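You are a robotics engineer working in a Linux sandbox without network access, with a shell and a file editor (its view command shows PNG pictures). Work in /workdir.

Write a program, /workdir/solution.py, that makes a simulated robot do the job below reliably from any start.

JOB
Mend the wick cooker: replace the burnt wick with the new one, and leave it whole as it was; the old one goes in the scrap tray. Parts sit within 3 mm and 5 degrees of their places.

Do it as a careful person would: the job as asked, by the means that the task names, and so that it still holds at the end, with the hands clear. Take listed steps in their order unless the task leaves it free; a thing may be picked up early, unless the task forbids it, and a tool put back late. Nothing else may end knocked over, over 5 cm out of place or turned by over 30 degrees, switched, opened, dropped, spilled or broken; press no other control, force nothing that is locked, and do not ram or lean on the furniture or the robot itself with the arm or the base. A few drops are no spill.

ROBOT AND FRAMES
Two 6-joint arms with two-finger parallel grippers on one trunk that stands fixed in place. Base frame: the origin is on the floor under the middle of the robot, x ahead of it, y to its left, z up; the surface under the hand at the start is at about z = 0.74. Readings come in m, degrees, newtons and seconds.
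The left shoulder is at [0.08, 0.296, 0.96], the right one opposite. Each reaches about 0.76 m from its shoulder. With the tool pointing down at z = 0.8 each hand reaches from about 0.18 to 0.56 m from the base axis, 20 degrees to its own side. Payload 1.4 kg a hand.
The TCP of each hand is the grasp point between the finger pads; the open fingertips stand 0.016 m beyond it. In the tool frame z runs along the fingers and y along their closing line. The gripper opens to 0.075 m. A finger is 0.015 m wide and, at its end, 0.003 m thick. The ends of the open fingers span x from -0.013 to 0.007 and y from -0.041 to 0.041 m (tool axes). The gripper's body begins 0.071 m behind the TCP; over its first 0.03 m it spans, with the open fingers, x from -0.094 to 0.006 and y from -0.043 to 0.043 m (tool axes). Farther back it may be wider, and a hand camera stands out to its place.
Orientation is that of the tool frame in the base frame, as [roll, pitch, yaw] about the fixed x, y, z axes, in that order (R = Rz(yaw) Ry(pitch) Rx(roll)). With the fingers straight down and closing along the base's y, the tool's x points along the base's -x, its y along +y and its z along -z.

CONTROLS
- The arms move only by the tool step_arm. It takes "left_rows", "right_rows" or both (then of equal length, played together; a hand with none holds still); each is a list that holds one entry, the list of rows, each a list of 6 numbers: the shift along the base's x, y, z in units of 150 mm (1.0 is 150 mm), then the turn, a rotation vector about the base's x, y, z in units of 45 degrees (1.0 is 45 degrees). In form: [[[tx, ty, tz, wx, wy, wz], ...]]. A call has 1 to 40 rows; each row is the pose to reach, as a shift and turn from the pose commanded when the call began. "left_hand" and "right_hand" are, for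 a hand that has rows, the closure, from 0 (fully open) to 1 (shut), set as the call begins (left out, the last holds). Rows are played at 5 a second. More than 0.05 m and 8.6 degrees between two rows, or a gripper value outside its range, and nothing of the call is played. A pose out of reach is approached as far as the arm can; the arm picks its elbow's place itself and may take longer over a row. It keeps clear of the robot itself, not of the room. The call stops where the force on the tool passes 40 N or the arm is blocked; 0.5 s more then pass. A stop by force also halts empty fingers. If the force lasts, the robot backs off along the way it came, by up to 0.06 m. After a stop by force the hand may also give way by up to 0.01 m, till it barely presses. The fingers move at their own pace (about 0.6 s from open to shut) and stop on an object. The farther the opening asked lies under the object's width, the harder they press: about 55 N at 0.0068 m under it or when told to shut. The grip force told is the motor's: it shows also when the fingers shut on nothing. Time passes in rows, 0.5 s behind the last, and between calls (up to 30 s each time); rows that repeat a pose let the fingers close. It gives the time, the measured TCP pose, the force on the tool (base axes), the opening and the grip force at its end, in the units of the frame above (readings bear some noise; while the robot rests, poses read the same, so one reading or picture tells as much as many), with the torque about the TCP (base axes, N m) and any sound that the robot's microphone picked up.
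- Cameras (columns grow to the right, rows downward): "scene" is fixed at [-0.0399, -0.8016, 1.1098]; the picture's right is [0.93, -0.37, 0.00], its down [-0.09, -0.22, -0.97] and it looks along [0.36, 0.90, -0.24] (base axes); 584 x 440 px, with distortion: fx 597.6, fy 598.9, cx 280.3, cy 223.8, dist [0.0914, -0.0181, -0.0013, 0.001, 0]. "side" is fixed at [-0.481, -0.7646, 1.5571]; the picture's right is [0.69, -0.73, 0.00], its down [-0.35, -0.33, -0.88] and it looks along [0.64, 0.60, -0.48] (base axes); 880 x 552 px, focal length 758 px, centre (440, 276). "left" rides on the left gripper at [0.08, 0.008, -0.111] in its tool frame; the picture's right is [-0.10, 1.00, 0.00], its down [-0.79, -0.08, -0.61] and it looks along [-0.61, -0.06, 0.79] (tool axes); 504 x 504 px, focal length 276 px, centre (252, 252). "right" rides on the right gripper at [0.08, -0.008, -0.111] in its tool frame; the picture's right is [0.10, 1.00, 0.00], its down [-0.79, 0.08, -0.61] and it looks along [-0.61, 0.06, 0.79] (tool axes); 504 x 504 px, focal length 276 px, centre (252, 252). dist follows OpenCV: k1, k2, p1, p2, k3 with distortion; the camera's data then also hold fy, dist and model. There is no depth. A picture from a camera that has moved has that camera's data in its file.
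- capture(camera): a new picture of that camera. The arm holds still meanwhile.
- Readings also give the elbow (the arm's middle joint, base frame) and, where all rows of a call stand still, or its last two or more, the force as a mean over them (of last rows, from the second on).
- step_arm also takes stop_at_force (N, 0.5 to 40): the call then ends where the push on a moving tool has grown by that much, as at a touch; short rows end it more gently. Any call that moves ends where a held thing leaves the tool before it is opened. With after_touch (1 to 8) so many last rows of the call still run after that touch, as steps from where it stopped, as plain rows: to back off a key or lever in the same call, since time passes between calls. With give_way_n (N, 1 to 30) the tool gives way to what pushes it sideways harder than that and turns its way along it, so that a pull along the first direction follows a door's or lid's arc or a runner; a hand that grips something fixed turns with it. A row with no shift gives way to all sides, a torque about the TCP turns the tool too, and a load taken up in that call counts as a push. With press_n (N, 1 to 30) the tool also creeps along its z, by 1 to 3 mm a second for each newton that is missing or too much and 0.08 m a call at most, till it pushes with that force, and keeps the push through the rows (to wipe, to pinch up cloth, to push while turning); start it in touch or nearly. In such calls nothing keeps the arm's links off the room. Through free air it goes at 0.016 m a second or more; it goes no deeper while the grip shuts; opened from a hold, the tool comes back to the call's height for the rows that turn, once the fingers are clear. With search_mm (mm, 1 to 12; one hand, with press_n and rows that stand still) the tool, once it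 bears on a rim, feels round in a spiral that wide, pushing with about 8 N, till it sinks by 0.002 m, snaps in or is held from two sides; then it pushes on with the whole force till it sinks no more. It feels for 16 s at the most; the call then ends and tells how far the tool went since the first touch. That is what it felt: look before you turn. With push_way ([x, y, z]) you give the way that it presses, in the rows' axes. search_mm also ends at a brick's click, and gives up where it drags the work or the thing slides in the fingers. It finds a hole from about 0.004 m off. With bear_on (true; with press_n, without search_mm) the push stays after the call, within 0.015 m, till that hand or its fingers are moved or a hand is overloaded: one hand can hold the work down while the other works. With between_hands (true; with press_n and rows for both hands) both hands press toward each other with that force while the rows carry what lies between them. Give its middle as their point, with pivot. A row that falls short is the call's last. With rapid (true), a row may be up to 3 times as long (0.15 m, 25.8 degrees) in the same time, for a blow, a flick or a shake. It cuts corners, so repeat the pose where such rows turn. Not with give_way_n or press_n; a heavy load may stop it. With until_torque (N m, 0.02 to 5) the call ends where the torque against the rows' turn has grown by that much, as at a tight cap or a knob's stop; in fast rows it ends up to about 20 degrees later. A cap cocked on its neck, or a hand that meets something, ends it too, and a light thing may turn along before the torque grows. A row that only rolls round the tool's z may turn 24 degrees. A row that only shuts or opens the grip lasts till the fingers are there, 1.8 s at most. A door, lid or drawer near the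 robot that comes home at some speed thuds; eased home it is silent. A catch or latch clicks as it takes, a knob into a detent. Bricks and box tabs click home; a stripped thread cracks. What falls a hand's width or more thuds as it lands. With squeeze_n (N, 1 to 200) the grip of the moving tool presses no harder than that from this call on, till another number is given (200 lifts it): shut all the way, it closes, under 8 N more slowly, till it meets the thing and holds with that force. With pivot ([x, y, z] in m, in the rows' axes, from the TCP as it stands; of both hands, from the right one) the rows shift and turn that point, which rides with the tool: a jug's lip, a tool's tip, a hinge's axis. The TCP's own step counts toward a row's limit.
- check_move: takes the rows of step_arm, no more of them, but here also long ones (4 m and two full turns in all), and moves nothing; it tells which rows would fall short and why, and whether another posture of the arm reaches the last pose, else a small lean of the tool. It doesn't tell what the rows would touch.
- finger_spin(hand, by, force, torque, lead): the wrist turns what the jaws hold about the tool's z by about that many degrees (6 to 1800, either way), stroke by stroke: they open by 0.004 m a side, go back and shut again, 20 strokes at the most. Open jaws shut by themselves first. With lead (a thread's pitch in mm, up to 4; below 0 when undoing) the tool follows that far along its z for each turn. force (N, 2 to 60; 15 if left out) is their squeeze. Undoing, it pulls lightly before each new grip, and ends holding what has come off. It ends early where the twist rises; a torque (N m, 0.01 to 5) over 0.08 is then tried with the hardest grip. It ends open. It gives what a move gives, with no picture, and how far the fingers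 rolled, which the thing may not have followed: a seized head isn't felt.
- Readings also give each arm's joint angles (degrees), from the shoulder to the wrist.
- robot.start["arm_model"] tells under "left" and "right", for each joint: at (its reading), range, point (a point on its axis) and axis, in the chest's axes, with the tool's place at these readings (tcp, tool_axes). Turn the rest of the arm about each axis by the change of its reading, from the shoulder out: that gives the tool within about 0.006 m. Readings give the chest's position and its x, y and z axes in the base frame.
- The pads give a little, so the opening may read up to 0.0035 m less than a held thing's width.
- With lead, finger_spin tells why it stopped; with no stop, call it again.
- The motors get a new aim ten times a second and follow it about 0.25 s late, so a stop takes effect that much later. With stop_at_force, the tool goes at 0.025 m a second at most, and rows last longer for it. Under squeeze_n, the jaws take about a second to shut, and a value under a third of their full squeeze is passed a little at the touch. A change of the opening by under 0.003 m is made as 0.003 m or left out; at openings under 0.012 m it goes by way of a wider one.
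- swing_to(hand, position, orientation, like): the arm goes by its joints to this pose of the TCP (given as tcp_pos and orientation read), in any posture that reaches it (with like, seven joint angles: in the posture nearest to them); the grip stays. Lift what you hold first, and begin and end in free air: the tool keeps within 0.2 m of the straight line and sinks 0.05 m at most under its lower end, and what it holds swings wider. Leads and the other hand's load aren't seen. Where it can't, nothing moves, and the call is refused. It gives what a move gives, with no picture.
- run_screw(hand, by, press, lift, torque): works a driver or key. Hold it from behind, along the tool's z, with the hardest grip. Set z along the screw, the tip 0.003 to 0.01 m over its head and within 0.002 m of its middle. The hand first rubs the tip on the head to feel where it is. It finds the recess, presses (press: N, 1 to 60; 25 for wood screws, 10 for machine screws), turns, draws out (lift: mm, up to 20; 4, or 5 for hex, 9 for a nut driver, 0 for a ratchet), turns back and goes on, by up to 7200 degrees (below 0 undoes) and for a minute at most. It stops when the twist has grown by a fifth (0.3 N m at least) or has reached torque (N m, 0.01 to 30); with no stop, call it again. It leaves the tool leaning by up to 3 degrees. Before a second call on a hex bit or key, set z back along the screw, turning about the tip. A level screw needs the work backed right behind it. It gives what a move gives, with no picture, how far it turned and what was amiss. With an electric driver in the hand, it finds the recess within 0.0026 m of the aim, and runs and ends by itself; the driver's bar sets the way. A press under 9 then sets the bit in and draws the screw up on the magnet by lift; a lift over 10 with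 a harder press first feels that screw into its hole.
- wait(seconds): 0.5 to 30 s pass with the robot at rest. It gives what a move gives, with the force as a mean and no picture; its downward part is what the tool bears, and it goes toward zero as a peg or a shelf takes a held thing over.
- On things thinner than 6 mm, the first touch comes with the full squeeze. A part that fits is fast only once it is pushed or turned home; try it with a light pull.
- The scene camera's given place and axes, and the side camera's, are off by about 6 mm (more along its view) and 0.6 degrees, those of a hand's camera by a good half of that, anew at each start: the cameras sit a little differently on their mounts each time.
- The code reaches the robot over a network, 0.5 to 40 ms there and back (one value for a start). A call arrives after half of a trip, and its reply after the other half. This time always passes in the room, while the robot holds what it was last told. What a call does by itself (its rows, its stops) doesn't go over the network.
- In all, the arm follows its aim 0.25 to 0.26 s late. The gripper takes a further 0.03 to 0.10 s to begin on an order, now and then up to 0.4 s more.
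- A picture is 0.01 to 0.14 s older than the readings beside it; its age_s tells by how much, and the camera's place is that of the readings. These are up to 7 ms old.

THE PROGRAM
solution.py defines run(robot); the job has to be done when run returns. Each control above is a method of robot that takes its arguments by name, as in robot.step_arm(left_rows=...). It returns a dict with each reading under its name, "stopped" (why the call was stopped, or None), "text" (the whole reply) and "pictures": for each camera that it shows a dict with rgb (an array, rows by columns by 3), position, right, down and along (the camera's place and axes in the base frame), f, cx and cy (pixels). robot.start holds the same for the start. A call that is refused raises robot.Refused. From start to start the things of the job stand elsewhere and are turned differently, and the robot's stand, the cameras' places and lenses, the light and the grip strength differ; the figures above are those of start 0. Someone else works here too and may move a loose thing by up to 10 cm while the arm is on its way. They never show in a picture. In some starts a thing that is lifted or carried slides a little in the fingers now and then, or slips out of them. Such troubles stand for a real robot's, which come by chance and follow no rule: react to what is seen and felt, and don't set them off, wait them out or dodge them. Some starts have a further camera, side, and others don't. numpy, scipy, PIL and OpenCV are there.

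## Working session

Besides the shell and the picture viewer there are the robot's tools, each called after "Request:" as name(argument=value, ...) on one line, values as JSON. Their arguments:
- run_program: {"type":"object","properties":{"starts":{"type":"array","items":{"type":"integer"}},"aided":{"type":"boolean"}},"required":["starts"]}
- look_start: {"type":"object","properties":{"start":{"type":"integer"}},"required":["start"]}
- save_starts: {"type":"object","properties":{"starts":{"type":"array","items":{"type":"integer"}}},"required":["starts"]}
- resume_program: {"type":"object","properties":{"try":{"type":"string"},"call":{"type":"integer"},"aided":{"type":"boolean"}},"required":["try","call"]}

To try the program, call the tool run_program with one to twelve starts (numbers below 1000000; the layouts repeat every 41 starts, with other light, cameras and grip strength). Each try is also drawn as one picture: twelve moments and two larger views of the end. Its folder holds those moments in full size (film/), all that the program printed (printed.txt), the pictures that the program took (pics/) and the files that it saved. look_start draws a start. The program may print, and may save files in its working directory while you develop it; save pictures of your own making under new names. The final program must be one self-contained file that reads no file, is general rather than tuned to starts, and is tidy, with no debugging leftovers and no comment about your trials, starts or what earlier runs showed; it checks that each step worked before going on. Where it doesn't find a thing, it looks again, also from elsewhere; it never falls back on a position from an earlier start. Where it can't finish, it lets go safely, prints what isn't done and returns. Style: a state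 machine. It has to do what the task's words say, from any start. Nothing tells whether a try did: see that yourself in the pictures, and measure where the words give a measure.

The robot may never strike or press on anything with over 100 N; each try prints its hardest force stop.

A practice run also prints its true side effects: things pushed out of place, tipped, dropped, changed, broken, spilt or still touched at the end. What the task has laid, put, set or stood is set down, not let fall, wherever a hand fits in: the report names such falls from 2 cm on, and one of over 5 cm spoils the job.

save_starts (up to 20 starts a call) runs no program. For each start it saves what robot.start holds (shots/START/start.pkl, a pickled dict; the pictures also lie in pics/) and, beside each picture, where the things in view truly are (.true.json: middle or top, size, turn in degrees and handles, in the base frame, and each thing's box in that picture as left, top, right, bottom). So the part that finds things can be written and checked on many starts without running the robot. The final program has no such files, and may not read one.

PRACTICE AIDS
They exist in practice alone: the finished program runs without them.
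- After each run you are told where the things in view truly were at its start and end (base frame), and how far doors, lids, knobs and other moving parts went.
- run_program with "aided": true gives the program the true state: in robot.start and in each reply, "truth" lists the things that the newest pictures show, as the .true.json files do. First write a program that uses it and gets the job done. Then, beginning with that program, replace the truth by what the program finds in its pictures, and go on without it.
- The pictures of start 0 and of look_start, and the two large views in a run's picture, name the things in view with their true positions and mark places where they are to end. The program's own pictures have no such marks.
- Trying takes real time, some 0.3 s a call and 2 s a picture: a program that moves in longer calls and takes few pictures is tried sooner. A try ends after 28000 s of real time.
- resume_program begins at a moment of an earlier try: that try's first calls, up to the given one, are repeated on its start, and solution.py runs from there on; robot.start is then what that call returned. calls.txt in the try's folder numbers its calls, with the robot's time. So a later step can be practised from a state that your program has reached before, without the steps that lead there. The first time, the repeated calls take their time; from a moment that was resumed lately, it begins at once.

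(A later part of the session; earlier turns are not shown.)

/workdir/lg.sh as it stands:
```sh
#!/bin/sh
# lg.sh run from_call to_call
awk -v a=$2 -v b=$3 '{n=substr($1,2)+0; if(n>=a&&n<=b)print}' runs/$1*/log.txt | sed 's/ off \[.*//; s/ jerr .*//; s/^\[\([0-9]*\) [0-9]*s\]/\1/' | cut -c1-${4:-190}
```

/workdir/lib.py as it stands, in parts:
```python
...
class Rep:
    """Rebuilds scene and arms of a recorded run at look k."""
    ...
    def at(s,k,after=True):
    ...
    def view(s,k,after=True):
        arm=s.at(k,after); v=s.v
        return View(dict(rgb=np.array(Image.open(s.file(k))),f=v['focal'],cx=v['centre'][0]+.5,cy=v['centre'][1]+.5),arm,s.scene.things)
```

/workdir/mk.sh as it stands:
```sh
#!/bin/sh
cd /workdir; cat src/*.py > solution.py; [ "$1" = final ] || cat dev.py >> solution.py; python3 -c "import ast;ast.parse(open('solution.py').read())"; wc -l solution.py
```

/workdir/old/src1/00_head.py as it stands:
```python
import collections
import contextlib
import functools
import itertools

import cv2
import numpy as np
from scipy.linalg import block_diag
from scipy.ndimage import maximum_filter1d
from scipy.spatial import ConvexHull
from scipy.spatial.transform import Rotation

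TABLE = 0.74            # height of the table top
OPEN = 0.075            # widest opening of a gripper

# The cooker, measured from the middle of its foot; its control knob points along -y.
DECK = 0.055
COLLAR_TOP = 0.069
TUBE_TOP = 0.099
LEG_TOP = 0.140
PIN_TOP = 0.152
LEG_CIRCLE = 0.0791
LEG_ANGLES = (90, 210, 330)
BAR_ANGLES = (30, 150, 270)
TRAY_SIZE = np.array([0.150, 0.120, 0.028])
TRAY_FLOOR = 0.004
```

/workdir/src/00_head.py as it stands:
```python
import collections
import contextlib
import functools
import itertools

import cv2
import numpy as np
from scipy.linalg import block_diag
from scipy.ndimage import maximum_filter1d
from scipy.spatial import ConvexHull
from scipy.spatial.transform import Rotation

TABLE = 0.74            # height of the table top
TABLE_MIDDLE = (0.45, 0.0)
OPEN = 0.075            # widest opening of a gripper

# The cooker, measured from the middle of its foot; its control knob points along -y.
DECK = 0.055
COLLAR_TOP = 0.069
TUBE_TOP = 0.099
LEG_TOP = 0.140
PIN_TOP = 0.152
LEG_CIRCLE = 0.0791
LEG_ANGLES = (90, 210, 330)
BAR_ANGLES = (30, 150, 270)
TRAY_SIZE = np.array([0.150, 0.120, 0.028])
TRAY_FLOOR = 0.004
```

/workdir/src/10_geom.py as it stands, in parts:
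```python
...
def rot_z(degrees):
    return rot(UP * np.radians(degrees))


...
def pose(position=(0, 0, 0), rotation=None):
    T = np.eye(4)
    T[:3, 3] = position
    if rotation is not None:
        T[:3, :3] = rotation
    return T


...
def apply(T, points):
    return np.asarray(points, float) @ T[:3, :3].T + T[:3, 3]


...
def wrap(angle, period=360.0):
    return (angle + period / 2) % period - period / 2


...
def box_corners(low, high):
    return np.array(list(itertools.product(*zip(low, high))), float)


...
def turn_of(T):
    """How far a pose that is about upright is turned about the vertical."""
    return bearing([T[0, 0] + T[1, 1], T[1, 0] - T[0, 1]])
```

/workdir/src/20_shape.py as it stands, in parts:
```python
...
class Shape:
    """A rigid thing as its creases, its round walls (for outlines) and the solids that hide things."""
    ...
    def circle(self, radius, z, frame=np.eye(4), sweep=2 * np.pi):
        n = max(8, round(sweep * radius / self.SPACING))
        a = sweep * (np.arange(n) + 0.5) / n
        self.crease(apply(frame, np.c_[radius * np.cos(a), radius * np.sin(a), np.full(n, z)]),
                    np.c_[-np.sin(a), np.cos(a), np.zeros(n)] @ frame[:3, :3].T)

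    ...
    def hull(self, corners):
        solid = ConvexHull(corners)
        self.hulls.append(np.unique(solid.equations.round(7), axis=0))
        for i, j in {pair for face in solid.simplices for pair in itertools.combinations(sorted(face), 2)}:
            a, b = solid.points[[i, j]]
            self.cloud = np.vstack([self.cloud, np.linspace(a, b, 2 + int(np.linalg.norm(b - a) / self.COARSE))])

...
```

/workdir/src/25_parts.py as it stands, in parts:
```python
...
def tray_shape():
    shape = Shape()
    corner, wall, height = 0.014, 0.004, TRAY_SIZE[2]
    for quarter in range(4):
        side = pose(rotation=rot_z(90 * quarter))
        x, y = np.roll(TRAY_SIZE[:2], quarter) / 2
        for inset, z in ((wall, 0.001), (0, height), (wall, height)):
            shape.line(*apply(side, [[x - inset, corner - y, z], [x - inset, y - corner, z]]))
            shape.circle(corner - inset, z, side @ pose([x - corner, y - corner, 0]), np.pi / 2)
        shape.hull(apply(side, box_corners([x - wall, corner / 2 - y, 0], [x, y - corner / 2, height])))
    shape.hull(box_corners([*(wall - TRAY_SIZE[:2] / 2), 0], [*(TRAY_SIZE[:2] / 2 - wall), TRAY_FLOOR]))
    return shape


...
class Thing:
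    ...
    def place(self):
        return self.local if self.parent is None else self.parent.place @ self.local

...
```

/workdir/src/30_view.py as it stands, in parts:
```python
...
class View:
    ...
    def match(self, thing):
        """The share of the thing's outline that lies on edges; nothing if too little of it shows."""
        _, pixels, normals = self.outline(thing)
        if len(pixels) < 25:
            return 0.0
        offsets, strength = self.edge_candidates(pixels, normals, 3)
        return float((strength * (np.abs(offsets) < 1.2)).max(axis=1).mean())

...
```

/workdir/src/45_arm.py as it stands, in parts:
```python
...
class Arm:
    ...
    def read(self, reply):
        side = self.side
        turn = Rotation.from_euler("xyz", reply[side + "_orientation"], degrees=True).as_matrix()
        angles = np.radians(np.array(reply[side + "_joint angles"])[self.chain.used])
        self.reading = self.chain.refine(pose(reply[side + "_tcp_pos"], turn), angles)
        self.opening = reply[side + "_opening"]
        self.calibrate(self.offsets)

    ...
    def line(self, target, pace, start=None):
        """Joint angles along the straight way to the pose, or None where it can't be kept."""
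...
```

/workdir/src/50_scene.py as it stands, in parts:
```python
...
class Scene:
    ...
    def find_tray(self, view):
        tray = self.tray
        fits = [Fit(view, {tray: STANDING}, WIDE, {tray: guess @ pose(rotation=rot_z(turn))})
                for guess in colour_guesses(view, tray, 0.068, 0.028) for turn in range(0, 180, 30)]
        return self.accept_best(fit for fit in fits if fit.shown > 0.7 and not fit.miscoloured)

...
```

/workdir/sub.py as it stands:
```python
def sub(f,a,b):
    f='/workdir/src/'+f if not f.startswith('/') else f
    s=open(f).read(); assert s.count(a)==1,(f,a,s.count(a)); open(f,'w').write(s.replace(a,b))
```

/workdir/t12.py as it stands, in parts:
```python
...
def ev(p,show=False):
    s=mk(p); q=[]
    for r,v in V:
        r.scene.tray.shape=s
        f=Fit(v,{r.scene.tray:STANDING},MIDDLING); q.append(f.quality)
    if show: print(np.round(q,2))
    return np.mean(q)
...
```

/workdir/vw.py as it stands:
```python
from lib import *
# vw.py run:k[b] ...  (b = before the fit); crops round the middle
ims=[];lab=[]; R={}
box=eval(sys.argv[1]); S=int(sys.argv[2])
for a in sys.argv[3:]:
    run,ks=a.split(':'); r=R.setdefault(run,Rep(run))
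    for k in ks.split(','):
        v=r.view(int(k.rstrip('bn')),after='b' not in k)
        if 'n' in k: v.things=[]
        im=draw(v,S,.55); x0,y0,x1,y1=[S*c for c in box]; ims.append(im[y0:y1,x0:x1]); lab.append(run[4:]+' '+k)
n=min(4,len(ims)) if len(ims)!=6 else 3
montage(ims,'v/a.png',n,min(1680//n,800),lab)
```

View /workdir/v/a.png

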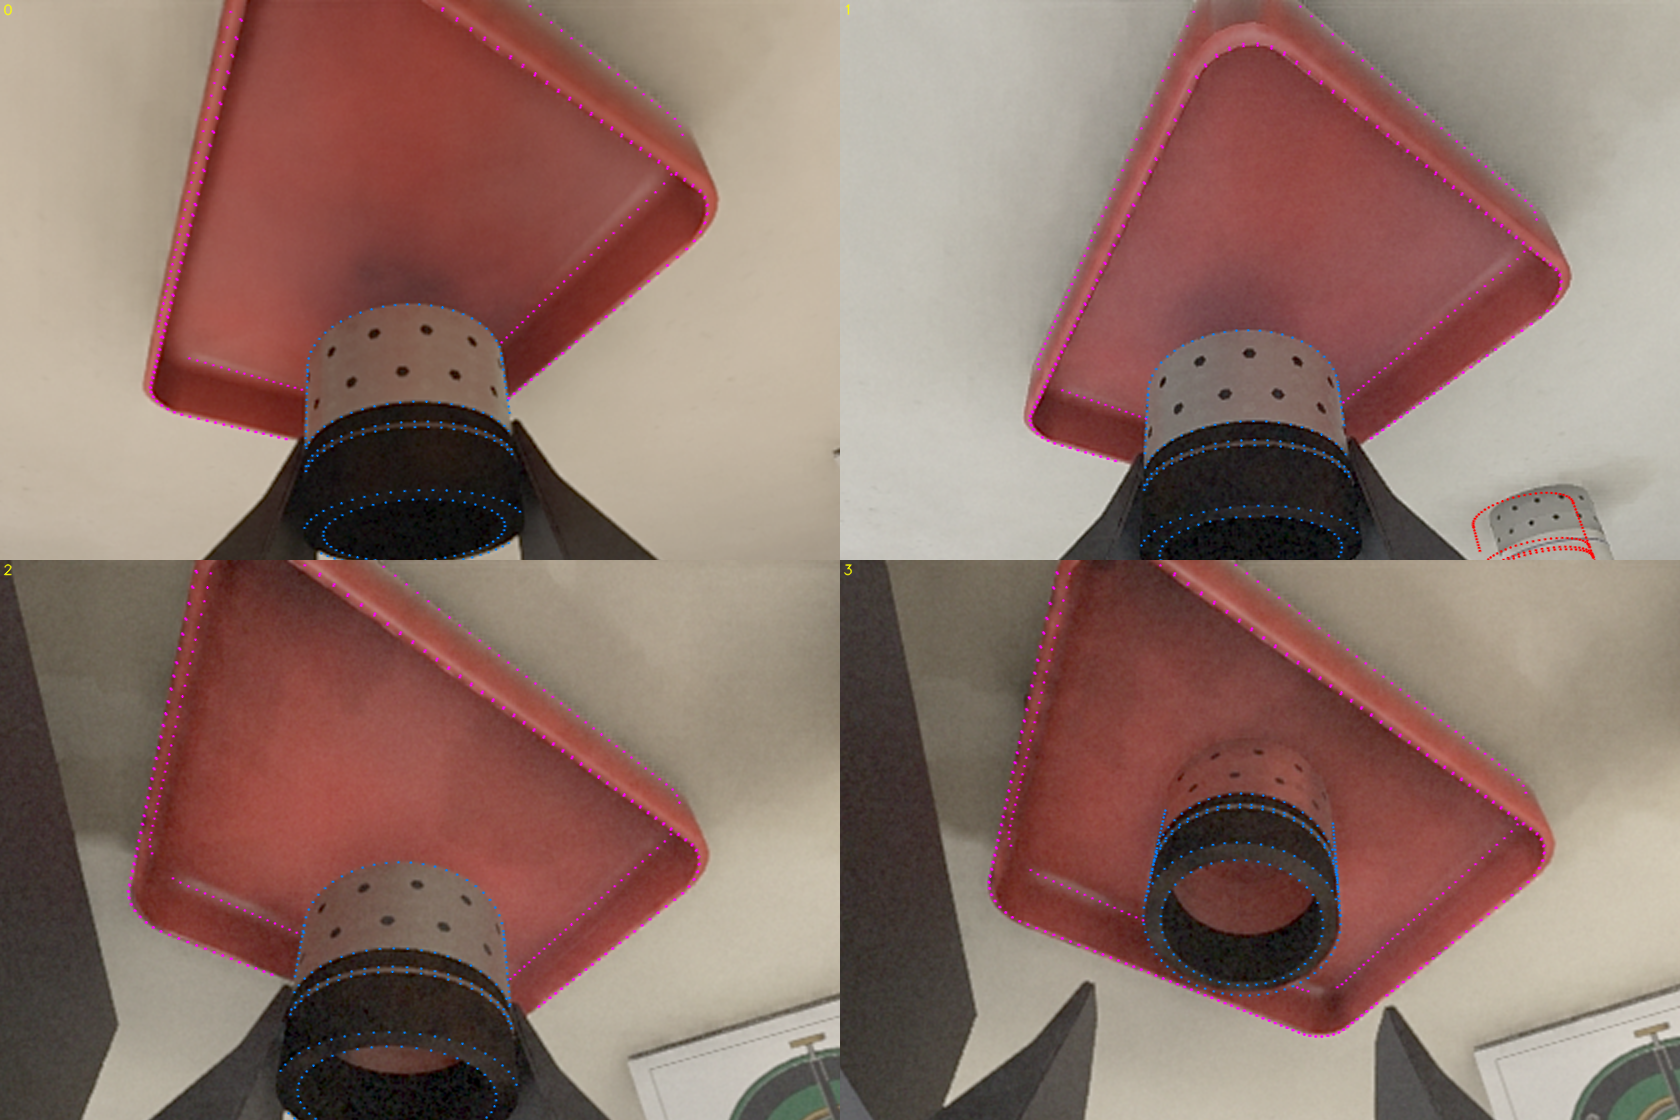

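```bash
cd /workdir && cat > t13.py <<'E'
exec(open('t12.py').read().split("p=np.array([0,27")[0])
def mk(p):
    ri,rz,fi,fz,corner,fl=np.array(p)/1000
    shape=Shape()
    for quarter in range(4):
        side = pose(rotation=rot_z(90 * quarter))
        x, y = np.roll(TRAY_SIZE[:2], quarter) / 2
        for inset, z in ((fi,fz),(ri,rz)):
            shape.line(*apply(side, [[x - inset, corner - y, z], [x - inset, y - corner, z]]))
            shape.circle(corner - inset, z, side @ pose([x - corner, y - corner, 0]), np.pi / 2)
        shape.hull(apply(side, box_corners([x - max(ri,fi+.001), corner / 2 - y, 0], [x-fi, y - corner / 2, rz])))
    shape.hull(box_corners([*(ri+.001 - TRAY_SIZE[:2] / 2), 0], [*(TRAY_SIZE[:2] / 2 - ri-.001), fl]))
    return shape
for p0 in ([4,28.5,3,2.75,17,4],[4,28,1,6,16,9]):
  p=np.array(p0,float); best=ev(p,True)
  for step in (1.,0.5):
    for i in range(5):
        for s in (step,-step):
            while True:
                t=p.copy(); t[i]+=s; e=ev(t)
                if e>best+0.002: p,best=t,e
                else: break
  print(p,best,flush=True); ev(p,True)
E
timeout 560 python3 t13.py | tail -7
```

```text
20
[0.74 0.85 0.71 0.9  0.8  0.66 0.84 0.68 0.78 0.74 0.77 0.86 0.94 0.81 0.94 0.85 0.8  0.85 0.75 0.9 ]
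[ 3.5  29.5   2.5   2.75 18.    4.  ] 0.8284379005432129
[0.78 0.86 0.72 0.91 0.79 0.8  0.88 0.74 0.76 0.76 0.78 0.89 0.96 0.85 0.95 0.82 0.81 0.87 0.74 0.9 ]
[0.81 0.84 0.84 0.9  0.71 0.62 0.9  0.65 0.73 0.67 0.76 0.8  0.94 0.83 0.9  0.82 0.77 0.83 0.68 0.88]
[ 3. 29.  1.  6. 16.  9.] 0.8412130802869797
[0.85 0.87 0.84 0.92 0.8  0.79 0.9  0.74 0.75 0.78 0.77 0.89 0.95 0.87 0.94 0.85 0.8  0.89 0.72 0.91]
```

```bash
cd /workdir && python3 - <<'E'
from sub import sub
sub('25_parts.py','''    corner, wall, height = 0.014, 0.004, TRAY_SIZE[2]
    for quarter in range(4):
        side = pose(rotation=rot_z(90 * quarter))
        x, y = np.roll(TRAY_SIZE[:2], quarter) / 2
        for inset, z in ((wall, 0.001), (0, height), (wall, height)):
            shape.line(*apply(side, [[x - inset, corner - y, z], [x - inset, y - corner, z]]))
            shape.circle(corner - inset, z, side @ pose([x - corner, y - corner, 0]), np.pi / 2)
        shape.hull(apply(side, box_corners([x - wall, corner / 2 - y, 0], [x, y - corner / 2, height])))
''','''    corner, wall, height = 0.015, 0.002, TRAY_SIZE[2]
    for quarter in range(4):
        side = pose(rotation=rot_z(90 * quarter))
        x, y = np.roll(TRAY_SIZE[:2], quarter) / 2
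        for inset, z in ((0, 0.006), (wall, height)):
            shape.line(*apply(side, [[x - inset, corner - y, z], [x - inset, y - corner, z]]))
            shape.circle(corner - inset, z, side @ pose([x - corner, y - corner, 0]), np.pi / 2)
        shape.hull(apply(side, box_corners([x - wall, corner / 2 - y, 0], [x, y - corner / 2, height])))
''')
sub('00_head.py','[0.150, 0.120, 0.028]','[0.148, 0.118, 0.029]')
E
cat > t14.py <<'E'
from lib import *
import re
# tray finding in all survey views of recorded runs
for run in ['013_start124','013_start132','013_start147','013_start162','013_start166','013_start177','012_start103','012_start85']:
    r=Rep(run); r.at(len(r.rec['views'])-1); T=r.scene.tray.place.copy(); out=[]
    for k in range(4,9):
        v=r.view(k,True); t=r.scene.tray; t.parent,t.local=None,None
        if r.scene.find_tray(v): out.append(f'{k}:{v.match(t):.2f} {np.linalg.norm((t.place-T)[:2,3])*1e3:.0f}mm {wrap(turn_of(t.place)-turn_of(T),180):.0f}deg d{np.linalg.norm(t.place[:3,3]-v.eye):.2f}')
    print(run,out)
E
python3 t14.py; ./lg.sh 013_start162 203 213
```

```text
013_start124 ['4:0.87 11mm 2deg d0.54', '5:0.82 14mm 2deg d0.51', '7:0.75 6mm -0deg d0.45', '8:0.74 2mm -0deg d0.47']
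013_start132 ['4:0.92 30mm -1deg d0.61', '7:0.90 34mm -5deg d0.43', '8:0.90 30mm -1deg d0.43']
013_start147 ['4:0.91 12mm -2deg d0.57', '7:0.84 11mm -1deg d0.44', '8:0.82 9mm -2deg d0.44']
013_start162 ['5:0.81 15mm -1deg d0.66']
013_start166 ['4:0.87 11mm 1deg d0.51', '5:0.79 6mm -0deg d0.49', '7:0.87 12mm 2deg d0.46', '8:0.88 11mm -0deg d0.49']
013_start177 ['4:0.87 11mm -3deg d0.50', '5:0.75 1mm -1deg d0.48', '7:0.83 14mm 1deg d0.47', '8:0.95 2mm -0deg d0.50']
012_start103 ['4:0.70 25mm 4deg d0.63', '7:0.78 13mm 1deg d0.42', '8:0.87 4mm -0deg d0.41']
012_start85 ['4:0.89 20mm 2deg d0.60', '7:0.70 69mm 6deg d0.46', '8:0.84 9mm -1deg d0.44']
203 LOOK 69 right [421.8 -31.0 885.4]
203    fit cooker q0.81 d[0.4 -0.0 0.0 -0.0 0.0 -0.3] at[425.2 -30.3] -165.3 | new wick q0.80 d[0.8 -0.1 0.2 0.1 -0.0 -0.0] loc[0.8 -0.1 55.2] tilt0.2 turn173.1
203  plan chimney right cost 0.3 lean 15 swing -1 to cooker [425.2 -30.2 795.1]
203 == pick right chimney 
204   follow r 3 err [1.5 1.4 3.1]
205   follow r 9 err [0.3 -1.0 -0.3]
206   follow r 2 err [-0.5 -1.2 -1.7]
207   grip r 0.03 -> 0.03
208 LOOK 70 right [228.1 -39.3 893.0]
208    nofit ['chimney'] [0.02, 0.02, 0.02, 0.02, 0.02, 0.02]
208    nofit  []
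208    nofit ['chimney'] [0.49, 0.48, 0.48, 0.48, 0.47]
208 !!TROUBLE the chimney isn't where it was
208 == recover left
208 == recover right
209   follow r 7 err [0.8 -0.3 -0.5]
209 == search chimney
210   follow r 1 err [1.7 2.4 1.6]
211   follow r 4 err [0.6 -0.0 -0.6]
212 LOOK 71 right [179.9 -104.2 958.5]
212    nofit  []
212    fit chimney q0.73 at[262.2 -131.2] 95.9
212  plan chimney right cost 0.3 lean 20 swing 2 to cooker [425.2 -30.2 795.1]
212 == pick right chimney 
213   follow r 6 err [0.1 0.3 -0.1]
```

```bash
cd /workdir && ./mk.sh
```

```text
1875 solution.py
```

Request:
run_program(starts=[221,228,231,232,234,235,238,216,212,215,217,227])

```text
start 221: the program ran to its end; ended at 424 s after 249 calls; force stops 0; side effects: none; picture: runs/014_start221/film.png
truly, at the start (base frame, m): wick cooker middle [0.45, 0.172, 0.816], turned -48.0 degrees; new wick middle [0.58, -0.064, 0.765], turned -40.0 degrees; burner chimney middle [0.456, 0.177, 0.844], turned -48.0 degrees; pan support middle [0.457, 0.178, 0.897], turned -48.0 degrees; burnt wick middle [0.456, 0.177, 0.82], turned -48.0 degrees; stove scrap top [0.35, -0.08, 0.744], turned -90.0 degrees; scrap tray middle [0.35, -0.08, 0.754], turned -90.0 degrees
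truly, at the end (base frame, m): wick cooker middle [0.45, 0.172, 0.816], turned -48.0 degrees; new wick middle [0.456, 0.177, 0.82], turned 39.0 degrees; burner chimney middle [0.455, 0.178, 0.844], turned -48.0 degrees; pan support middle [0.457, 0.178, 0.897], turned -48.0 degrees; burnt wick middle [0.349, -0.079, 0.769], turned -64.0 degrees; stove scrap top [0.35, -0.08, 0.744], turned -90.0 degrees
take: the new wick isn't where it was
take: the chimney isn't where it was
The cooker has its new wick and is whole again; the burnt wick is in the scrap tray.
calls 249 looks 79 robot s 423.8 real s 585 cpu 35

start 228: the program ran to its end; ended at 386 s after 235 calls; force stops 0; side effects: none; picture: runs/014_start228/film.png
truly, at the start (base frame, m): wick cooker middle [0.499, 0.167, 0.816], turned -119.0 degrees; new wick middle [0.644, -0.14, 0.765], turned 73.0 degrees; burner chimney middle [0.506, 0.164, 0.844], turned -119.0 degrees; pan support middle [0.506, 0.164, 0.897], turned -119.0 degrees; burnt wick middle [0.506, 0.164, 0.82], turned -119.0 degrees; stove scrap top [0.4, -0.18, 0.744], turned -90.0 degrees; scrap tray middle [0.4, -0.18, 0.754], turned -90.0 degrees
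truly, at the end (base frame, m): wick cooker middle [0.499, 0.167, 0.816], turned -119.0 degrees; new wick middle [0.506, 0.164, 0.82], turned 154.0 degrees; burner chimney middle [0.505, 0.163, 0.844], turned -119.0 degrees; pan support middle [0.507, 0.163, 0.897], turned -118.0 degrees; burnt wick middle [0.401, -0.182, 0.769], turned -177.0 degrees; stove scrap top [0.4, -0.18, 0.744], turned -90.0 degrees; scrap tray middle [0.4, -0.18, 0.754], turned -90.0 degrees
The cooker has its new wick and is whole again; the burnt wick is in the scrap tray.
calls 235 looks 81 robot s 385.7 real s 554 cpu 31

start 231: the program ran to its end; ended at 390 s after 229 calls; force stops 0; side effects: none; picture: runs/014_start231/film.png
truly, at the start (base frame, m): wick cooker middle [0.446, 0.189, 0.816], turned -58.0 degrees; new wick middle [0.588, -0.174, 0.765], turned -84.0 degrees; burner chimney middle [0.452, 0.193, 0.844], turned -58.0 degrees; pan support middle [0.453, 0.193, 0.897], turned -58.0 degrees; burnt wick middle [0.452, 0.193, 0.82], turned -58.0 degrees; stove scrap top [0.35, -0.13, 0.744], turned -90.0 degrees; scrap tray middle [0.35, -0.13, 0.754], turned -90.0 degrees
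truly, at the end (base frame, m): wick cooker middle [0.446, 0.189, 0.816], turned -58.0 degrees; new wick middle [0.452, 0.193, 0.82], turned -17.0 degrees; burner chimney middle [0.452, 0.193, 0.844], turned -58.0 degrees; pan support middle [0.453, 0.193, 0.897], turned -58.0 degrees; burnt wick middle [0.35, -0.13, 0.769], turned -118.0 degrees; stove scrap top [0.35, -0.13, 0.744], turned -90.0 degrees
take: the new wick isn't where it was
The cooker has its new wick and is whole again; the burnt wick is in the scrap tray.
calls 229 looks 78 robot s 389.7 real s 531 cpu 35

start 232: the program ran to its end; ended at 402 s after 241 calls; force stops 0; side effects: none; picture: runs/014_start232/film.png
truly, at the start (base frame, m): wick cooker middle [0.444, 0.143, 0.816], turned -39.0 degrees; new wick middle [0.52, -0.148, 0.765], turned -173.0 degrees; burner chimney middle [0.449, 0.148, 0.844], turned -39.0 degrees; pan support middle [0.449, 0.149, 0.897], turned -39.0 degrees; burnt wick middle [0.449, 0.148, 0.82], turned -39.0 degrees; stove scrap top [0.4, -0.18, 0.744], turned -90.0 degrees; scrap tray middle [0.4, -0.18, 0.754], turned -90.0 degrees
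truly, at the end (base frame, m): wick cooker middle [0.444, 0.143, 0.816], turned -39.0 degrees; new wick middle [0.449, 0.149, 0.82], turned -144.0 degrees; burner chimney middle [0.45, 0.148, 0.844], turned -39.0 degrees; pan support middle [0.449, 0.15, 0.897], turned -39.0 degrees; burnt wick middle [0.402, -0.181, 0.769], turned -52.0 degrees; stove scrap top [0.4, -0.18, 0.744], turned -90.0 degrees; scrap tray middle [0.4, -0.18, 0.754], turned -90.0 degrees
The cooker has its new wick and is whole again; the burnt wick is in the scrap tray.
calls 241 looks 77 robot s 401.9 real s 542 cpu 29

start 234: the program ran to its end; ended at 406 s after 247 calls; force stops 0; side effects: none; picture: runs/014_start234/film.png
truly, at the start (base frame, m): wick cooker middle [0.48, 0.167, 0.816], turned -129.0 degrees; new wick middle [0.625, -0.061, 0.765], turned -176.0 degrees; burner chimney middle [0.486, 0.163, 0.844], turned -129.0 degrees; pan support middle [0.487, 0.162, 0.897], turned -129.0 degrees; burnt wick middle [0.486, 0.163, 0.82], turned -129.0 degrees; stove scrap top [0.4, -0.18, 0.744], turned -90.0 degrees; scrap tray middle [0.4, -0.18, 0.754], turned -90.0 degrees
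truly, at the end (base frame, m): wick cooker middle [0.48, 0.167, 0.816], turned -129.0 degrees; new wick middle [0.485, 0.162, 0.82], turned -135.0 degrees; burner chimney middle [0.485, 0.163, 0.844], turned -129.0 degrees; pan support middle [0.487, 0.162, 0.897], turned -128.0 degrees; burnt wick middle [0.403, -0.184, 0.769], turned -165.0 degrees; stove scrap top [0.4, -0.18, 0.744], turned -90.0 degrees; scrap tray middle [0.4, -0.18, 0.754], turned -90.0 degrees
take: the new wick isn't where it was
The cooker has its new wick and is whole again; the burnt wick is in the scrap tray.
calls 247 looks 78 robot s 405.8 real s 560 cpu 32

start 235: the program ran to its end; ended at 423 s after 253 calls; force stops 0; side effects: none; picture: runs/014_start235/film.png
truly, at the start (base frame, m): wick cooker middle [0.498, 0.172, 0.816], turned -82.0 degrees; new wick middle [0.568, -0.121, 0.765], turned -50.0 degrees; burner chimney middle [0.505, 0.173, 0.844], turned -82.0 degrees; pan support middle [0.506, 0.173, 0.897], turned -82.0 degrees; burnt wick middle [0.505, 0.173, 0.82], turned -82.0 degrees; stove scrap top [0.4, -0.13, 0.744], turned -90.0 degrees; scrap tray middle [0.4, -0.13, 0.754], turned -90.0 degrees
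truly, at the end (base frame, m): wick cooker middle [0.498, 0.172, 0.816], turned -82.0 degrees; new wick middle [0.505, 0.173, 0.82], turned -4.0 degrees; burner chimney middle [0.504, 0.174, 0.844], turned -82.0 degrees; pan support middle [0.505, 0.173, 0.897], turned -82.0 degrees; burnt wick middle [0.398, -0.129, 0.769], turned -117.0 degrees; stove scrap top [0.4, -0.13, 0.744], turned -90.0 degrees
take: the new wick isn't where it was
take: the new wick isn't where it was
The cooker has its new wick and is whole again; the burnt wick is in the scrap tray.
calls 253 looks 81 robot s 423.5 real s 589 cpu 32

start 238: the program ran to its end; ended at 399 s after 235 calls; force stops 0; side effects: none; picture: runs/014_start238/film.png
truly, at the start (base frame, m): wick cooker middle [0.456, 0.198, 0.816], turned -77.0 degrees; new wick middle [0.576, -0.063, 0.765], turned 178.0 degrees; burner chimney middle [0.463, 0.199, 0.844], turned -77.0 degrees; pan support middle [0.464, 0.199, 0.897], turned -77.0 degrees; burnt wick middle [0.463, 0.199, 0.82], turned -77.0 degrees; stove scrap top [0.4, -0.08, 0.744], turned -90.0 degrees; scrap tray middle [0.4, -0.08, 0.754], turned -90.0 degrees
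truly, at the end (base frame, m): wick cooker middle [0.456, 0.198, 0.816], turned -77.0 degrees; new wick middle [0.463, 0.2, 0.82], turned -128.0 degrees; burner chimney middle [0.464, 0.199, 0.844], turned -77.0 degrees; pan support middle [0.464, 0.199, 0.897], turned -77.0 degrees; burnt wick middle [0.399, -0.08, 0.769], turned -107.0 degrees; stove scrap top [0.4, -0.08, 0.744], turned -90.0 degrees
The cooker has its new wick and is whole again; the burnt wick is in the scrap tray.
calls 235 looks 77 robot s 398.6 real s 535 cpu 30

start 216: the program ran to its end; ended at 354 s after 216 calls; force stops 0; side effects: none; picture: runs/014_start216/film.png
truly, at the start (base frame, m): wick cooker middle [0.472, 0.288, 0.816], turned -49.0 degrees; new wick middle [0.582, 0.042, 0.765], turned -7.0 degrees; burner chimney middle [0.478, 0.293, 0.844], turned -49.0 degrees; pan support middle [0.479, 0.293, 0.897], turned -49.0 degrees; burnt wick middle [0.478, 0.293, 0.82], turned -49.0 degrees; stove scrap top [0.4, -0.03, 0.744], turned -90.0 degrees; scrap tray middle [0.4, -0.03, 0.754], turned -90.0 degrees
truly, at the end (base frame, m): wick cooker middle [0.472, 0.288, 0.816], turned -49.0 degrees; new wick middle [0.478, 0.292, 0.82], turned 13.0 degrees; burner chimney middle [0.478, 0.292, 0.844], turned -50.0 degrees; pan support middle [0.478, 0.293, 0.897], turned -49.0 degrees; burnt wick middle [0.4, -0.028, 0.769], turned -92.0 degrees; stove scrap top [0.4, -0.03, 0.744], turned -90.0 degrees
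The cooker has its new wick and is whole again; the burnt wick is in the scrap tray.
calls 216 looks 69 robot s 354.0 real s 491 cpu 30

start 212: the program ran to its end; ended at 516 s after 207 calls; force stops 0; side effects: stove wick burnt on the floor; stove wick burnt was dropped, not set down; picture: runs/014_start212/film.png
truly, at the start (base frame, m): wick cooker middle [0.475, 0.11, 0.816], turned -25.0 degrees; new wick middle [0.578, -0.254, 0.765], turned 68.0 degrees; burner chimney middle [0.478, 0.117, 0.844], turned -25.0 degrees; pan support middle [0.478, 0.118, 0.897], turned -25.0 degrees; burnt wick middle [0.478, 0.117, 0.82], turned -25.0 degrees; stove scrap top [0.4, -0.23, 0.744], turned -90.0 degrees; scrap tray middle [0.4, -0.23, 0.754], turned -90.0 degrees
truly, at the end (base frame, m): wick cooker middle [0.475, 0.11, 0.816], turned -25.0 degrees; new wick middle [0.578, -0.254, 0.765], turned 68.0 degrees; burner chimney middle [0.361, -0.042, 0.789], turned -51.0 degrees; pan support middle [0.416, 0.359, 0.757], turned -21.0 degrees; burnt wick middle [1.002, 0.301, 0.028], turned -120.0 degrees; stove scrap top [0.4, -0.23, 0.744], turned -90.0 degrees; scrap tray middle [0.4, -0.23, 0.754], turned -90.0 degrees
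set_down: the left arm stopped in row 12 (left hand): the held thing left the tool; the commanded pose is now the measured one
find: the burnt wick can't be found
find: the burnt wick can't be found
find: the burnt wick can't be found
decide: there is no way to move the burnt wick
decide: there is no way to move the burnt wick
decide: there is no way to move the burnt wick
decide: there is no way to move the burnt wick
decide: there is no way to move the burnt wick
decide: there is no way to move the burnt wick
decide: there is no way to move the burnt wick
decide: there is no way to move the burnt wick
decide: there is no way to move the burnt wick
decide: there is no way to move the burnt wick
decide: there is no way to move the burnt wick
decide: there is no way to move the burnt wick
decide: there is no way to move the burnt wick
decide: there is no way to move the burnt wick
decide: there is no way to move the burnt wick
decide: there is no way to move the burnt wick
decide: there is no way to move the burnt wick
Not done: the pan support isn't in its place; the chimney isn't in its place; the burnt wick isn't in its place; the new wick isn't in its place
calls 207 looks 79 robot s 516.0 real s 572 cpu 54

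start 215: the program ran to its end; ended at 689 s after 206 calls; force stops 0; side effects: none; picture: runs/014_start215/film.png
truly, at the start (base frame, m): wick cooker middle [0.463, 0.133, 0.816], turned -81.0 degrees; new wick middle [0.566, -0.241, 0.765], turned 167.0 degrees; burner chimney middle [0.471, 0.134, 0.844], turned -81.0 degrees; pan support middle [0.472, 0.135, 0.897], turned -81.0 degrees; burnt wick middle [0.471, 0.134, 0.82], turned -81.0 degrees; stove scrap top [0.4, -0.18, 0.744], turned -90.0 degrees; scrap tray middle [0.4, -0.18, 0.754], turned -90.0 degrees
truly, at the end (base frame, m): wick cooker middle [0.463, 0.133, 0.816], turned -81.0 degrees; new wick middle [0.566, -0.241, 0.765], turned 167.0 degrees; burner chimney middle [0.47, 0.134, 0.844], turned -81.0 degrees; pan support middle [0.453, 0.214, 0.826], turned -59.0 degrees; burnt wick middle [0.471, 0.135, 0.82], turned -81.0 degrees; stove scrap top [0.4, -0.18, 0.744], turned -90.0 degrees
set_down: the left arm stopped in row 10 (left hand): the held thing left the tool; the commanded pose is now the measured one
find: the pan support can't be found
find: the pan support can't be found
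find: the pan support can't be found
find: the pan support can't be found
find: the pan support can't be found
find: the pan support can't be found
Not done: the pan support isn't in its place; the burnt wick isn't in its place; the new wick isn't in its place; the cooker still has its burnt wick
calls 206 looks 87 robot s 688.8 real s 855 cpu 225

start 217: the program ran to its end; ended at 565 s after 344 calls; force stops 0; side effects: none; picture: runs/014_start217/film.png
truly, at the start (base frame, m): wick cooker middle [0.407, 0.172, 0.816], turned -60.0 degrees; new wick middle [0.478, -0.166, 0.765], turned 84.0 degrees; burner chimney middle [0.413, 0.176, 0.844], turned -60.0 degrees; pan support middle [0.414, 0.176, 0.897], turned -60.0 degrees; burnt wick middle [0.413, 0.176, 0.82], turned -60.0 degrees; stove scrap top [0.3, -0.23, 0.744], turned -90.0 degrees; scrap tray middle [0.3, -0.23, 0.754], turned -90.0 degrees; cooker leaflet middle [0.679, 0.09, 0.873], turned -94.0 degrees
truly, at the end (base frame, m): wick cooker middle [0.407, 0.172, 0.816], turned -60.0 degrees; new wick middle [0.413, 0.176, 0.82], turned 149.0 degrees; burner chimney middle [0.412, 0.176, 0.844], turned -60.0 degrees; pan support middle [0.413, 0.176, 0.897], turned -60.0 degrees; burnt wick middle [0.301, -0.23, 0.769], turned -125.0 degrees; stove scrap top [0.3, -0.23, 0.744], turned -90.0 degrees; scrap tray middle [0.3, -0.23, 0.754], turned -90.0 degrees
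The cooker has its new wick and is whole again; the burnt wick is in the scrap tray.
calls 344 looks 113 robot s 565.2 real s 761 cpu 46

start 227: the program ran to its end; ended at 382 s after 217 calls; force stops 0; side effects: none; picture: runs/014_start227/film.png
truly, at the start (base frame, m): wick cooker middle [0.367, 0.006, 0.816], turned -93.0 degrees; new wick middle [0.578, 0.115, 0.765], turned -131.0 degrees; burner chimney middle [0.375, 0.006, 0.844], turned -93.0 degrees; pan support middle [0.375, 0.006, 0.897], turned -93.0 degrees; burnt wick middle [0.375, 0.006, 0.82], turned -93.0 degrees; stove scrap top [0.35, -0.23, 0.744], turned -90.0 degrees; scrap tray middle [0.35, -0.23, 0.754], turned -90.0 degrees
truly, at the end (base frame, m): wick cooker middle [0.367, 0.006, 0.816], turned -93.0 degrees; new wick middle [0.374, 0.006, 0.82], turned -154.0 degrees; burner chimney middle [0.375, 0.007, 0.844], turned -93.0 degrees; pan support middle [0.375, 0.006, 0.897], turned -93.0 degrees; burnt wick middle [0.345, -0.232, 0.769], turned -107.0 degrees; stove scrap top [0.35, -0.23, 0.744], turned -90.0 degrees; scrap tray middle [0.35, -0.23, 0.754], turned -90.0 degrees
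take: the pan support isn't where it was
The cooker has its new wick and is whole again; the burnt wick is in the scrap tray.
calls 217 looks 70 robot s 382.1 real s 511 cpu 30
```

```bash
cd /workdir && grep -n "TROUBLE" runs/014_start212/log.txt | head -2; grep -n "TROUBLE" runs/014_start215/log.txt | head -2; n=$(grep -m1 TROUBLE runs/014_start212/log.txt | sed 's/^\[\([0-9]*\).*/\1/'); ./lg.sh 014_start212 $((n-14)) $((n+8)) 220; echo; n=$(grep -m1 TROUBLE runs/014_start215/log.txt | sed 's/^\[\([0-9]*\).*/\1/'); ./lg.sh 014_start215 $((n-8)) $((n+16)) 220
```

```text
135:[84 157s] !!TROUBLE the left arm stopped in row 12 (left hand): the held thing left the tool; the commanded pose is now the measured one
197:[116 239s] !!TROUBLE the burnt wick can't be found
57:[34 67s] !!TROUBLE the left arm stopped in row 10 (left hand): the held thing left the tool; the commanded pose is now the measured one
118:[65 164s] !!TROUBLE the pan support can't be found
70   follow l 3 err [-1.9 1.1 -2.5]
71   grip l 0.075 -> 0.0751
72 LOOK 25 left [471.7 132.0 885.2]
72    fit cooker q0.82 d[0.1 -1.3 -0.1 0.0 -0.0 -0.0] at[476.1 127.8] -22.4 | burnt wick q0.71 d[0.6 0.1 -0.4 0.2 -0.3 0.0] loc[0.6 0.1 54.6] tilt0.4 turn0.0
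73   follow l 3 err [-0.7 1.0 -1.2]
73   settle 0.3->0.3 in 0 [0.7 -1.0 1.2 -0.0 -0.4 -0.0]
74 LOOK 26 left [473.3 130.1 869.9]
74    fit cooker q0.82 d[-0.3 -0.2 0.0 -0.0 0.0 -0.1] at[475.9 127.6] -22.5 | burnt wick q0.72 d[-0.2 -0.1 -0.0 -0.1 0.2 0.0] loc[0.3 0.0 54.5] tilt0.1 turn0.0
75   follow l 5 err [-0.7 1.4 0.1]
76   settle 1.0->0.4 in 1 [-0.2 -0.5 -0.3 0.1 -0.3 0.1]
77 LOOK 27 left [473.8 129.4 832.5]
77    fit cooker q0.77 d[-0.7 0.9 -0.0 -0.0 -0.0 0.0] at[475.2 128.5] -22.5 | burnt wick q0.65 d[-0.3 -0.1 0.1 -0.0 0.4 0.0] loc[0.0 -0.1 54.7] tilt0.3 turn0.0
78   grip l 0 -> 0.0554
79 LOOK 28 left [473.0 129.5 832.4]
79    fit burnt wick q0.57 d[-0.1 -0.2 0.1 -0.1 -0.0 0.1] REL[0.1 -0.3 54.6] tilt0.3 turn-0.0
80   follow l 3 err [0.7 0.1 -1.2]
81   follow l 12 err [1.7 0.1 -0.7]
82 LOOK 29 left [474.6 130.1 899.1]
82    fit burnt wick q0.67 d[0.2 -0.2 -0.2 0.1 0.1 -0.0] REL[1.2 0.3 121.4] tilt0.2 turn0.0
82  plan burnt wick left cost 2.2 lean 20 swing -0 to table [320.0 55.0 740.0]
82 == set_down left  
83   follow l 3 err [3.1 -1.6 0.9]
84 !!TEXT stopped in row 12 (left hand): the held thing left the tool; the commanded pose is now the measured one ['heard: thud, thud']
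84 !!TROUBLE the left arm stopped in row 12 (left hand): the held thing left the tool; the commanded pose is now the measured one
84 == recover left
85   grip l 0 -> 0.0
86   grip l 0.075 -> 0.0745
87 LOOK 30 left [318.3 56.6 953.2]
87    nofit  []
87    nofit  []
87 == recover right
87 == search burnt wick
88   follow l 7 err [2.0 -2.2 2.6]
89 LOOK 31 left [259.4 102.8 1075.3]
89    nofit  []
89    nofit ['burnt wick'] [0.27, 0.22, 0.2]
90   follow l 21 err [0.4 1.1 0.3]
91   follow r 24 err [-4.8 1.2 -1.7]
92 LOOK 32 right [261.5 -6.1 1069.8]
92    nofit ['burnt wick'] [0.18, 0.16, 0.15]
92    nofit  []

26 LOOK 10 left [484.9 123.6 939.1]
26    fit cooker q0.70 d[-0.1 -0.6 0.0 -0.0 0.0 -0.1] at[472.7 137.8] -80.4 | pan support q0.74 d[-0.0 -0.0 0.0 0.0 -0.0 -0.1] loc[-0.0 0.0 139.8] tilt0.1 turn-0.1
27   follow l 5 err [-0.0 0.3 0.1]
27   settle 0.2->0.2 in 0 [0.0 -0.3 -0.1 -0.1 -0.0 0.0]
28 LOOK 11 left [485.1 123.5 905.2]
28    fit cooker q0.71 d[0.2 0.0 -0.0 0.0 0.0 -0.0] at[472.9 137.9] -80.4 | pan support q0.71 d[-0.0 -0.1 -0.0 0.0 0.1 0.0] loc[-0.1 -0.0 139.8] tilt0.1 turn-0.0
29   grip l 0 -> 0.0066
30 LOOK 12 left [485.3 123.3 905.7]
30    fit pan support q0.72 d[-0.1 0.2 -0.1 -0.0 -0.0 0.2] REL[-0.1 0.2 139.9] tilt0.2 turn-0.2
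31   follow l 3 err [-0.6 -0.2 -3.8]
32   follow l 7 err [0.8 -1.0 0.7]
33 LOOK 13 left [485.9 122.1 946.5]
33    fit pan support q0.76 d[0.0 0.0 -0.0 0.0 -0.0 0.1] REL[1.0 0.7 180.6] tilt0.2 turn-0.4
33  plan pan support left cost 1.8 lean 20 swing 0 to table [470.0 400.0 740.0]
33 == set_down left  
34 !!TEXT stopped in row 10 (left hand): the held thing left the tool; the commanded pose is now the measured one []
34 !!TROUBLE the left arm stopped in row 10 (left hand): the held thing left the tool; the commanded pose is now the measured one
34 == recover left
35   grip l 0 -> 0.0
36   grip l 0.04 -> 0.04
37   follow l 7 err [2.0 0.0 2.3]
38 LOOK 14 left [491.2 276.1 988.2]
38    nofit  []
38    nofit  []
38 == recover right
38 == search pan support
39   follow l 4 err [0.9 0.0 0.9]
40 LOOK 15 left [398.6 276.1 1072.7]
40    nofit  []
40    nofit ['pan support'] [0.13, 0.13, 0.12]
41   follow l 12 err [1.7 2.9 0.4]
42   follow r 24 err [-1.8 2.7 -3.4]
43 LOOK 16 right [357.5 140.8 1063.8]
43    nofit  []
43    nofit ['pan support'] [0.22, 0.21, 0.21, 0.18, 0.17, 0.17]
44   follow r 24 err [0.5 1.1 -1.4]
45   follow l 16 err [0.5 -1.7 1.5]
46 LOOK 17 left [405.1 206.4 1058.2]
46    nofit  []
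46    nofit ['pan support'] [0.15, 0.14, 0.13, 0.11]
47   follow l 28 err [0.1 1.8 -0.4]
48 LOOK 18 left [398.7 350.5 1056.3]
48    nofit ['pan support'] [0.13, 0.1, 0.09]
48    nofit  []
49   follow l 14 err [1.4 -0.7 0.5]
50 LOOK 19 left [305.7 388.2 1030.5]
50    nofit ['pan support'] [0.18, 0.16, 0.15]
50    nofit ['pan support'] [0.26, 0.26, 0.25, 0.25, 0.24, 0.24]
```

View /workdir/runs/014_start215/film.png

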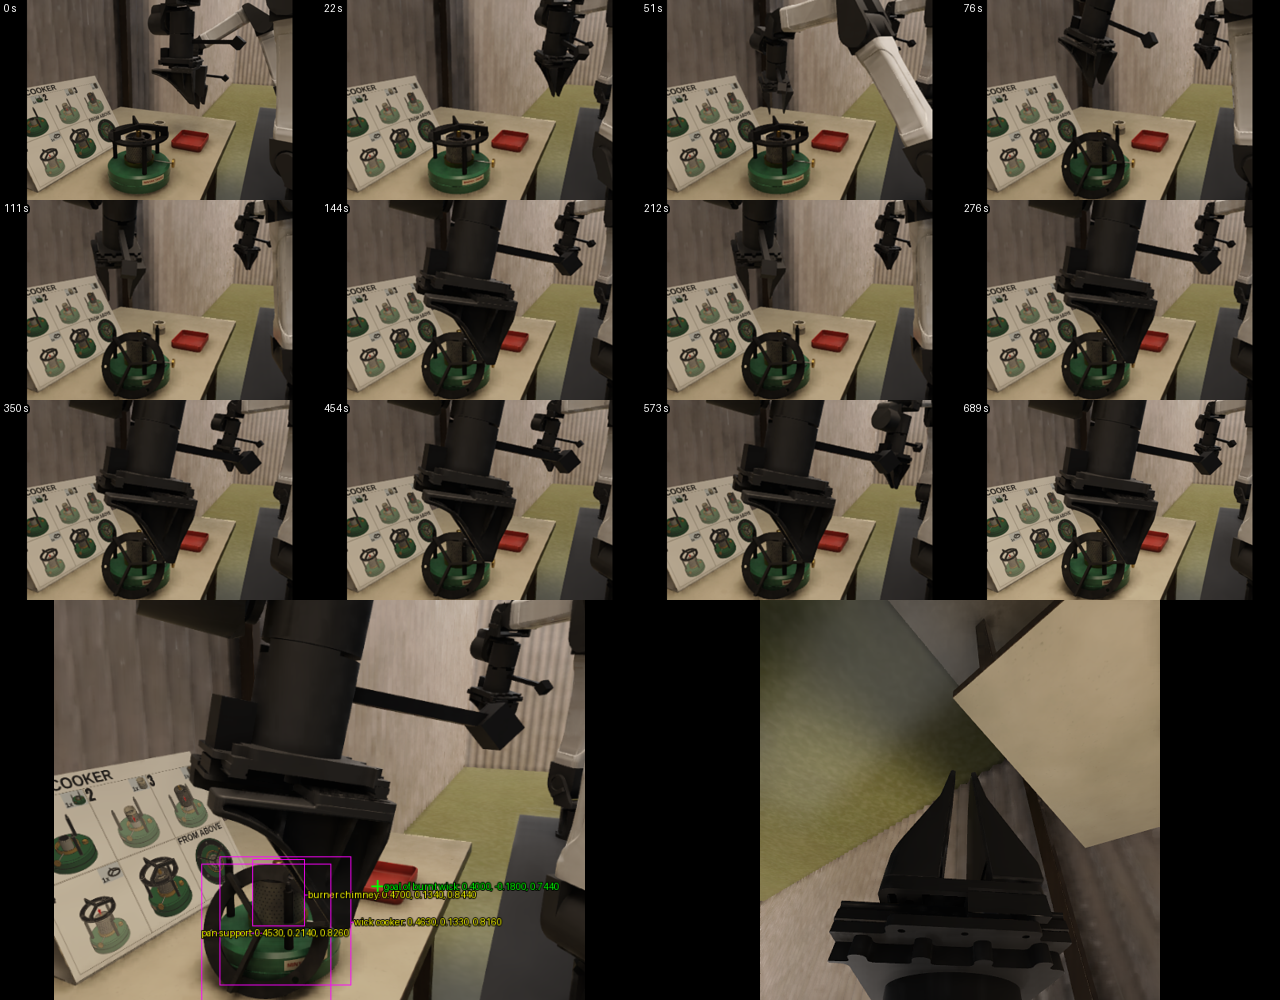

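```bash
cd /workdir && grep -l "" runs/01[0-4]*/log.txt | wc -l; grep -E "left the tool|between the fingers|heard" runs/0*/log.txt | cut -c1-210 | head -30; python3 - <<'E'
import pickle
for run,n in (('014_start212',84),('014_start215',34)):
    rec=pickle.load(open(f'/workdir/runs/{run}/rec.pkl','rb'))
    for k,kw,r,held in rec['calls']:
        if n-2<=k<=n: print(run,k,r['time_s'],r['left_tcp_pos'],r['left_opening'],r['left_grasp_force'],len(kw['left_rows'][0]))
    print(r.keys())
E
```

```text
26
runs/010_start43/log.txt:[33 62s] !!TEXT stopped in row 8 (left hand): the held thing left the tool; the commanded pose is now the measured one []
runs/010_start43/log.txt:[33 62s] !!TROUBLE the left arm was stopped: stopped in row 8 (left hand): the held thing left the tool; the commanded pose is now the measured one
runs/010_start43/log.txt:[34 64s] !!TROUBLE the pan support isn't between the fingers
runs/010_start62/log.txt:[76 121s] !!TEXT stopped in row 7 (left hand): the held thing left the tool; the commanded pose is now the measured one []
runs/010_start62/log.txt:[76 121s] !!TROUBLE the left arm was stopped: stopped in row 7 (left hand): the held thing left the tool; the commanded pose is now the measured one
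runs/010_start62/log.txt:[77 123s] !!TROUBLE the chimney isn't between the fingers
runs/012_start103/log.txt:[163 297s] !!TROUBLE the chimney isn't between the fingers
runs/012_start125/log.txt:[469 695s] !!TEXT stopped in row 10 (left hand): the held thing left the tool; the commanded pose is now the measured one []
runs/012_start125/log.txt:[469 695s] !!TROUBLE the left arm stopped in row 10 (left hand): the held thing left the tool; the commanded pose is now the measured one
runs/012_start125/log.txt:[552 803s] !!TROUBLE the chimney isn't between the fingers
runs/012_start125/log.txt:[566 822s] !!TROUBLE the chimney isn't between the fingers
runs/013_start177/log.txt:[155 260s] !!TEXT stopped in row 7 (left hand): the held thing left the tool; the commanded pose is now the measured one []
runs/013_start177/log.txt:[155 260s] !!TROUBLE the left arm stopped in row 7 (left hand): the held thing left the tool; the commanded pose is now the measured one
runs/014_start212/log.txt:[84 157s] !!TEXT stopped in row 12 (left hand): the held thing left the tool; the commanded pose is now the measured one ['heard: thud, thud']
runs/014_start212/log.txt:[84 157s] !!TROUBLE the left arm stopped in row 12 (left hand): the held thing left the tool; the commanded pose is now the measured one
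runs/014_start215/log.txt:[34 67s] !!TEXT stopped in row 10 (left hand): the held thing left the tool; the commanded pose is now the measured one []
runs/014_start215/log.txt:[34 67s] !!TROUBLE the left arm stopped in row 10 (left hand): the held thing left the tool; the commanded pose is now the measured one
014_start212 83 153.9 [0.4794, 0.1131, 0.9556] 0.0554 26.1 7
014_start212 84 157.2 [0.3159, 0.043, 0.9555] 0.0305 0.0 13
dict_keys(['stopped', 'text', 'time_s', 'left_tcp_pos', 'left_orientation', 'left_wrist_force', 'left_moment', 'left_opening', 'left_grasp_force', 'left_joint angles', 'left_elbow', 'right_tcp_pos', 'right_orientation', 'right_wrist_force', 'right_moment', 'right_opening', 'right_grasp_force', 'right_joint angles', 'right_elbow', "right joints allow a turn about the tool's z of", 'chest position', 'chest axes'])
014_start215 32 63.6 [0.4848, 0.1169, 0.947] 0.0066 54.7 11
014_start215 34 67.0 [0.4893, 0.2712, 0.9461] 0.0 37.9 19
dict_keys(['stopped', 'text', 'time_s', 'left_tcp_pos', 'left_orientation', 'left_wrist_force', 'left_moment', 'left_opening', 'left_grasp_force', 'left_joint angles', 'left_elbow', 'right_tcp_pos', 'right_orientation', 'right_wrist_force', 'right_moment', 'right_opening', 'right_grasp_force', 'right_joint angles', 'right_elbow', "right joints allow a turn about the tool's z of", 'chest position', 'chest axes'])
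```

```bash
cd /workdir && python3 vw.py "(0,0,504,504)" 1 014_start215:14n,15n,16n,17n 014_start212:29n,30n,31n,32n
```

```text
(no output)
```

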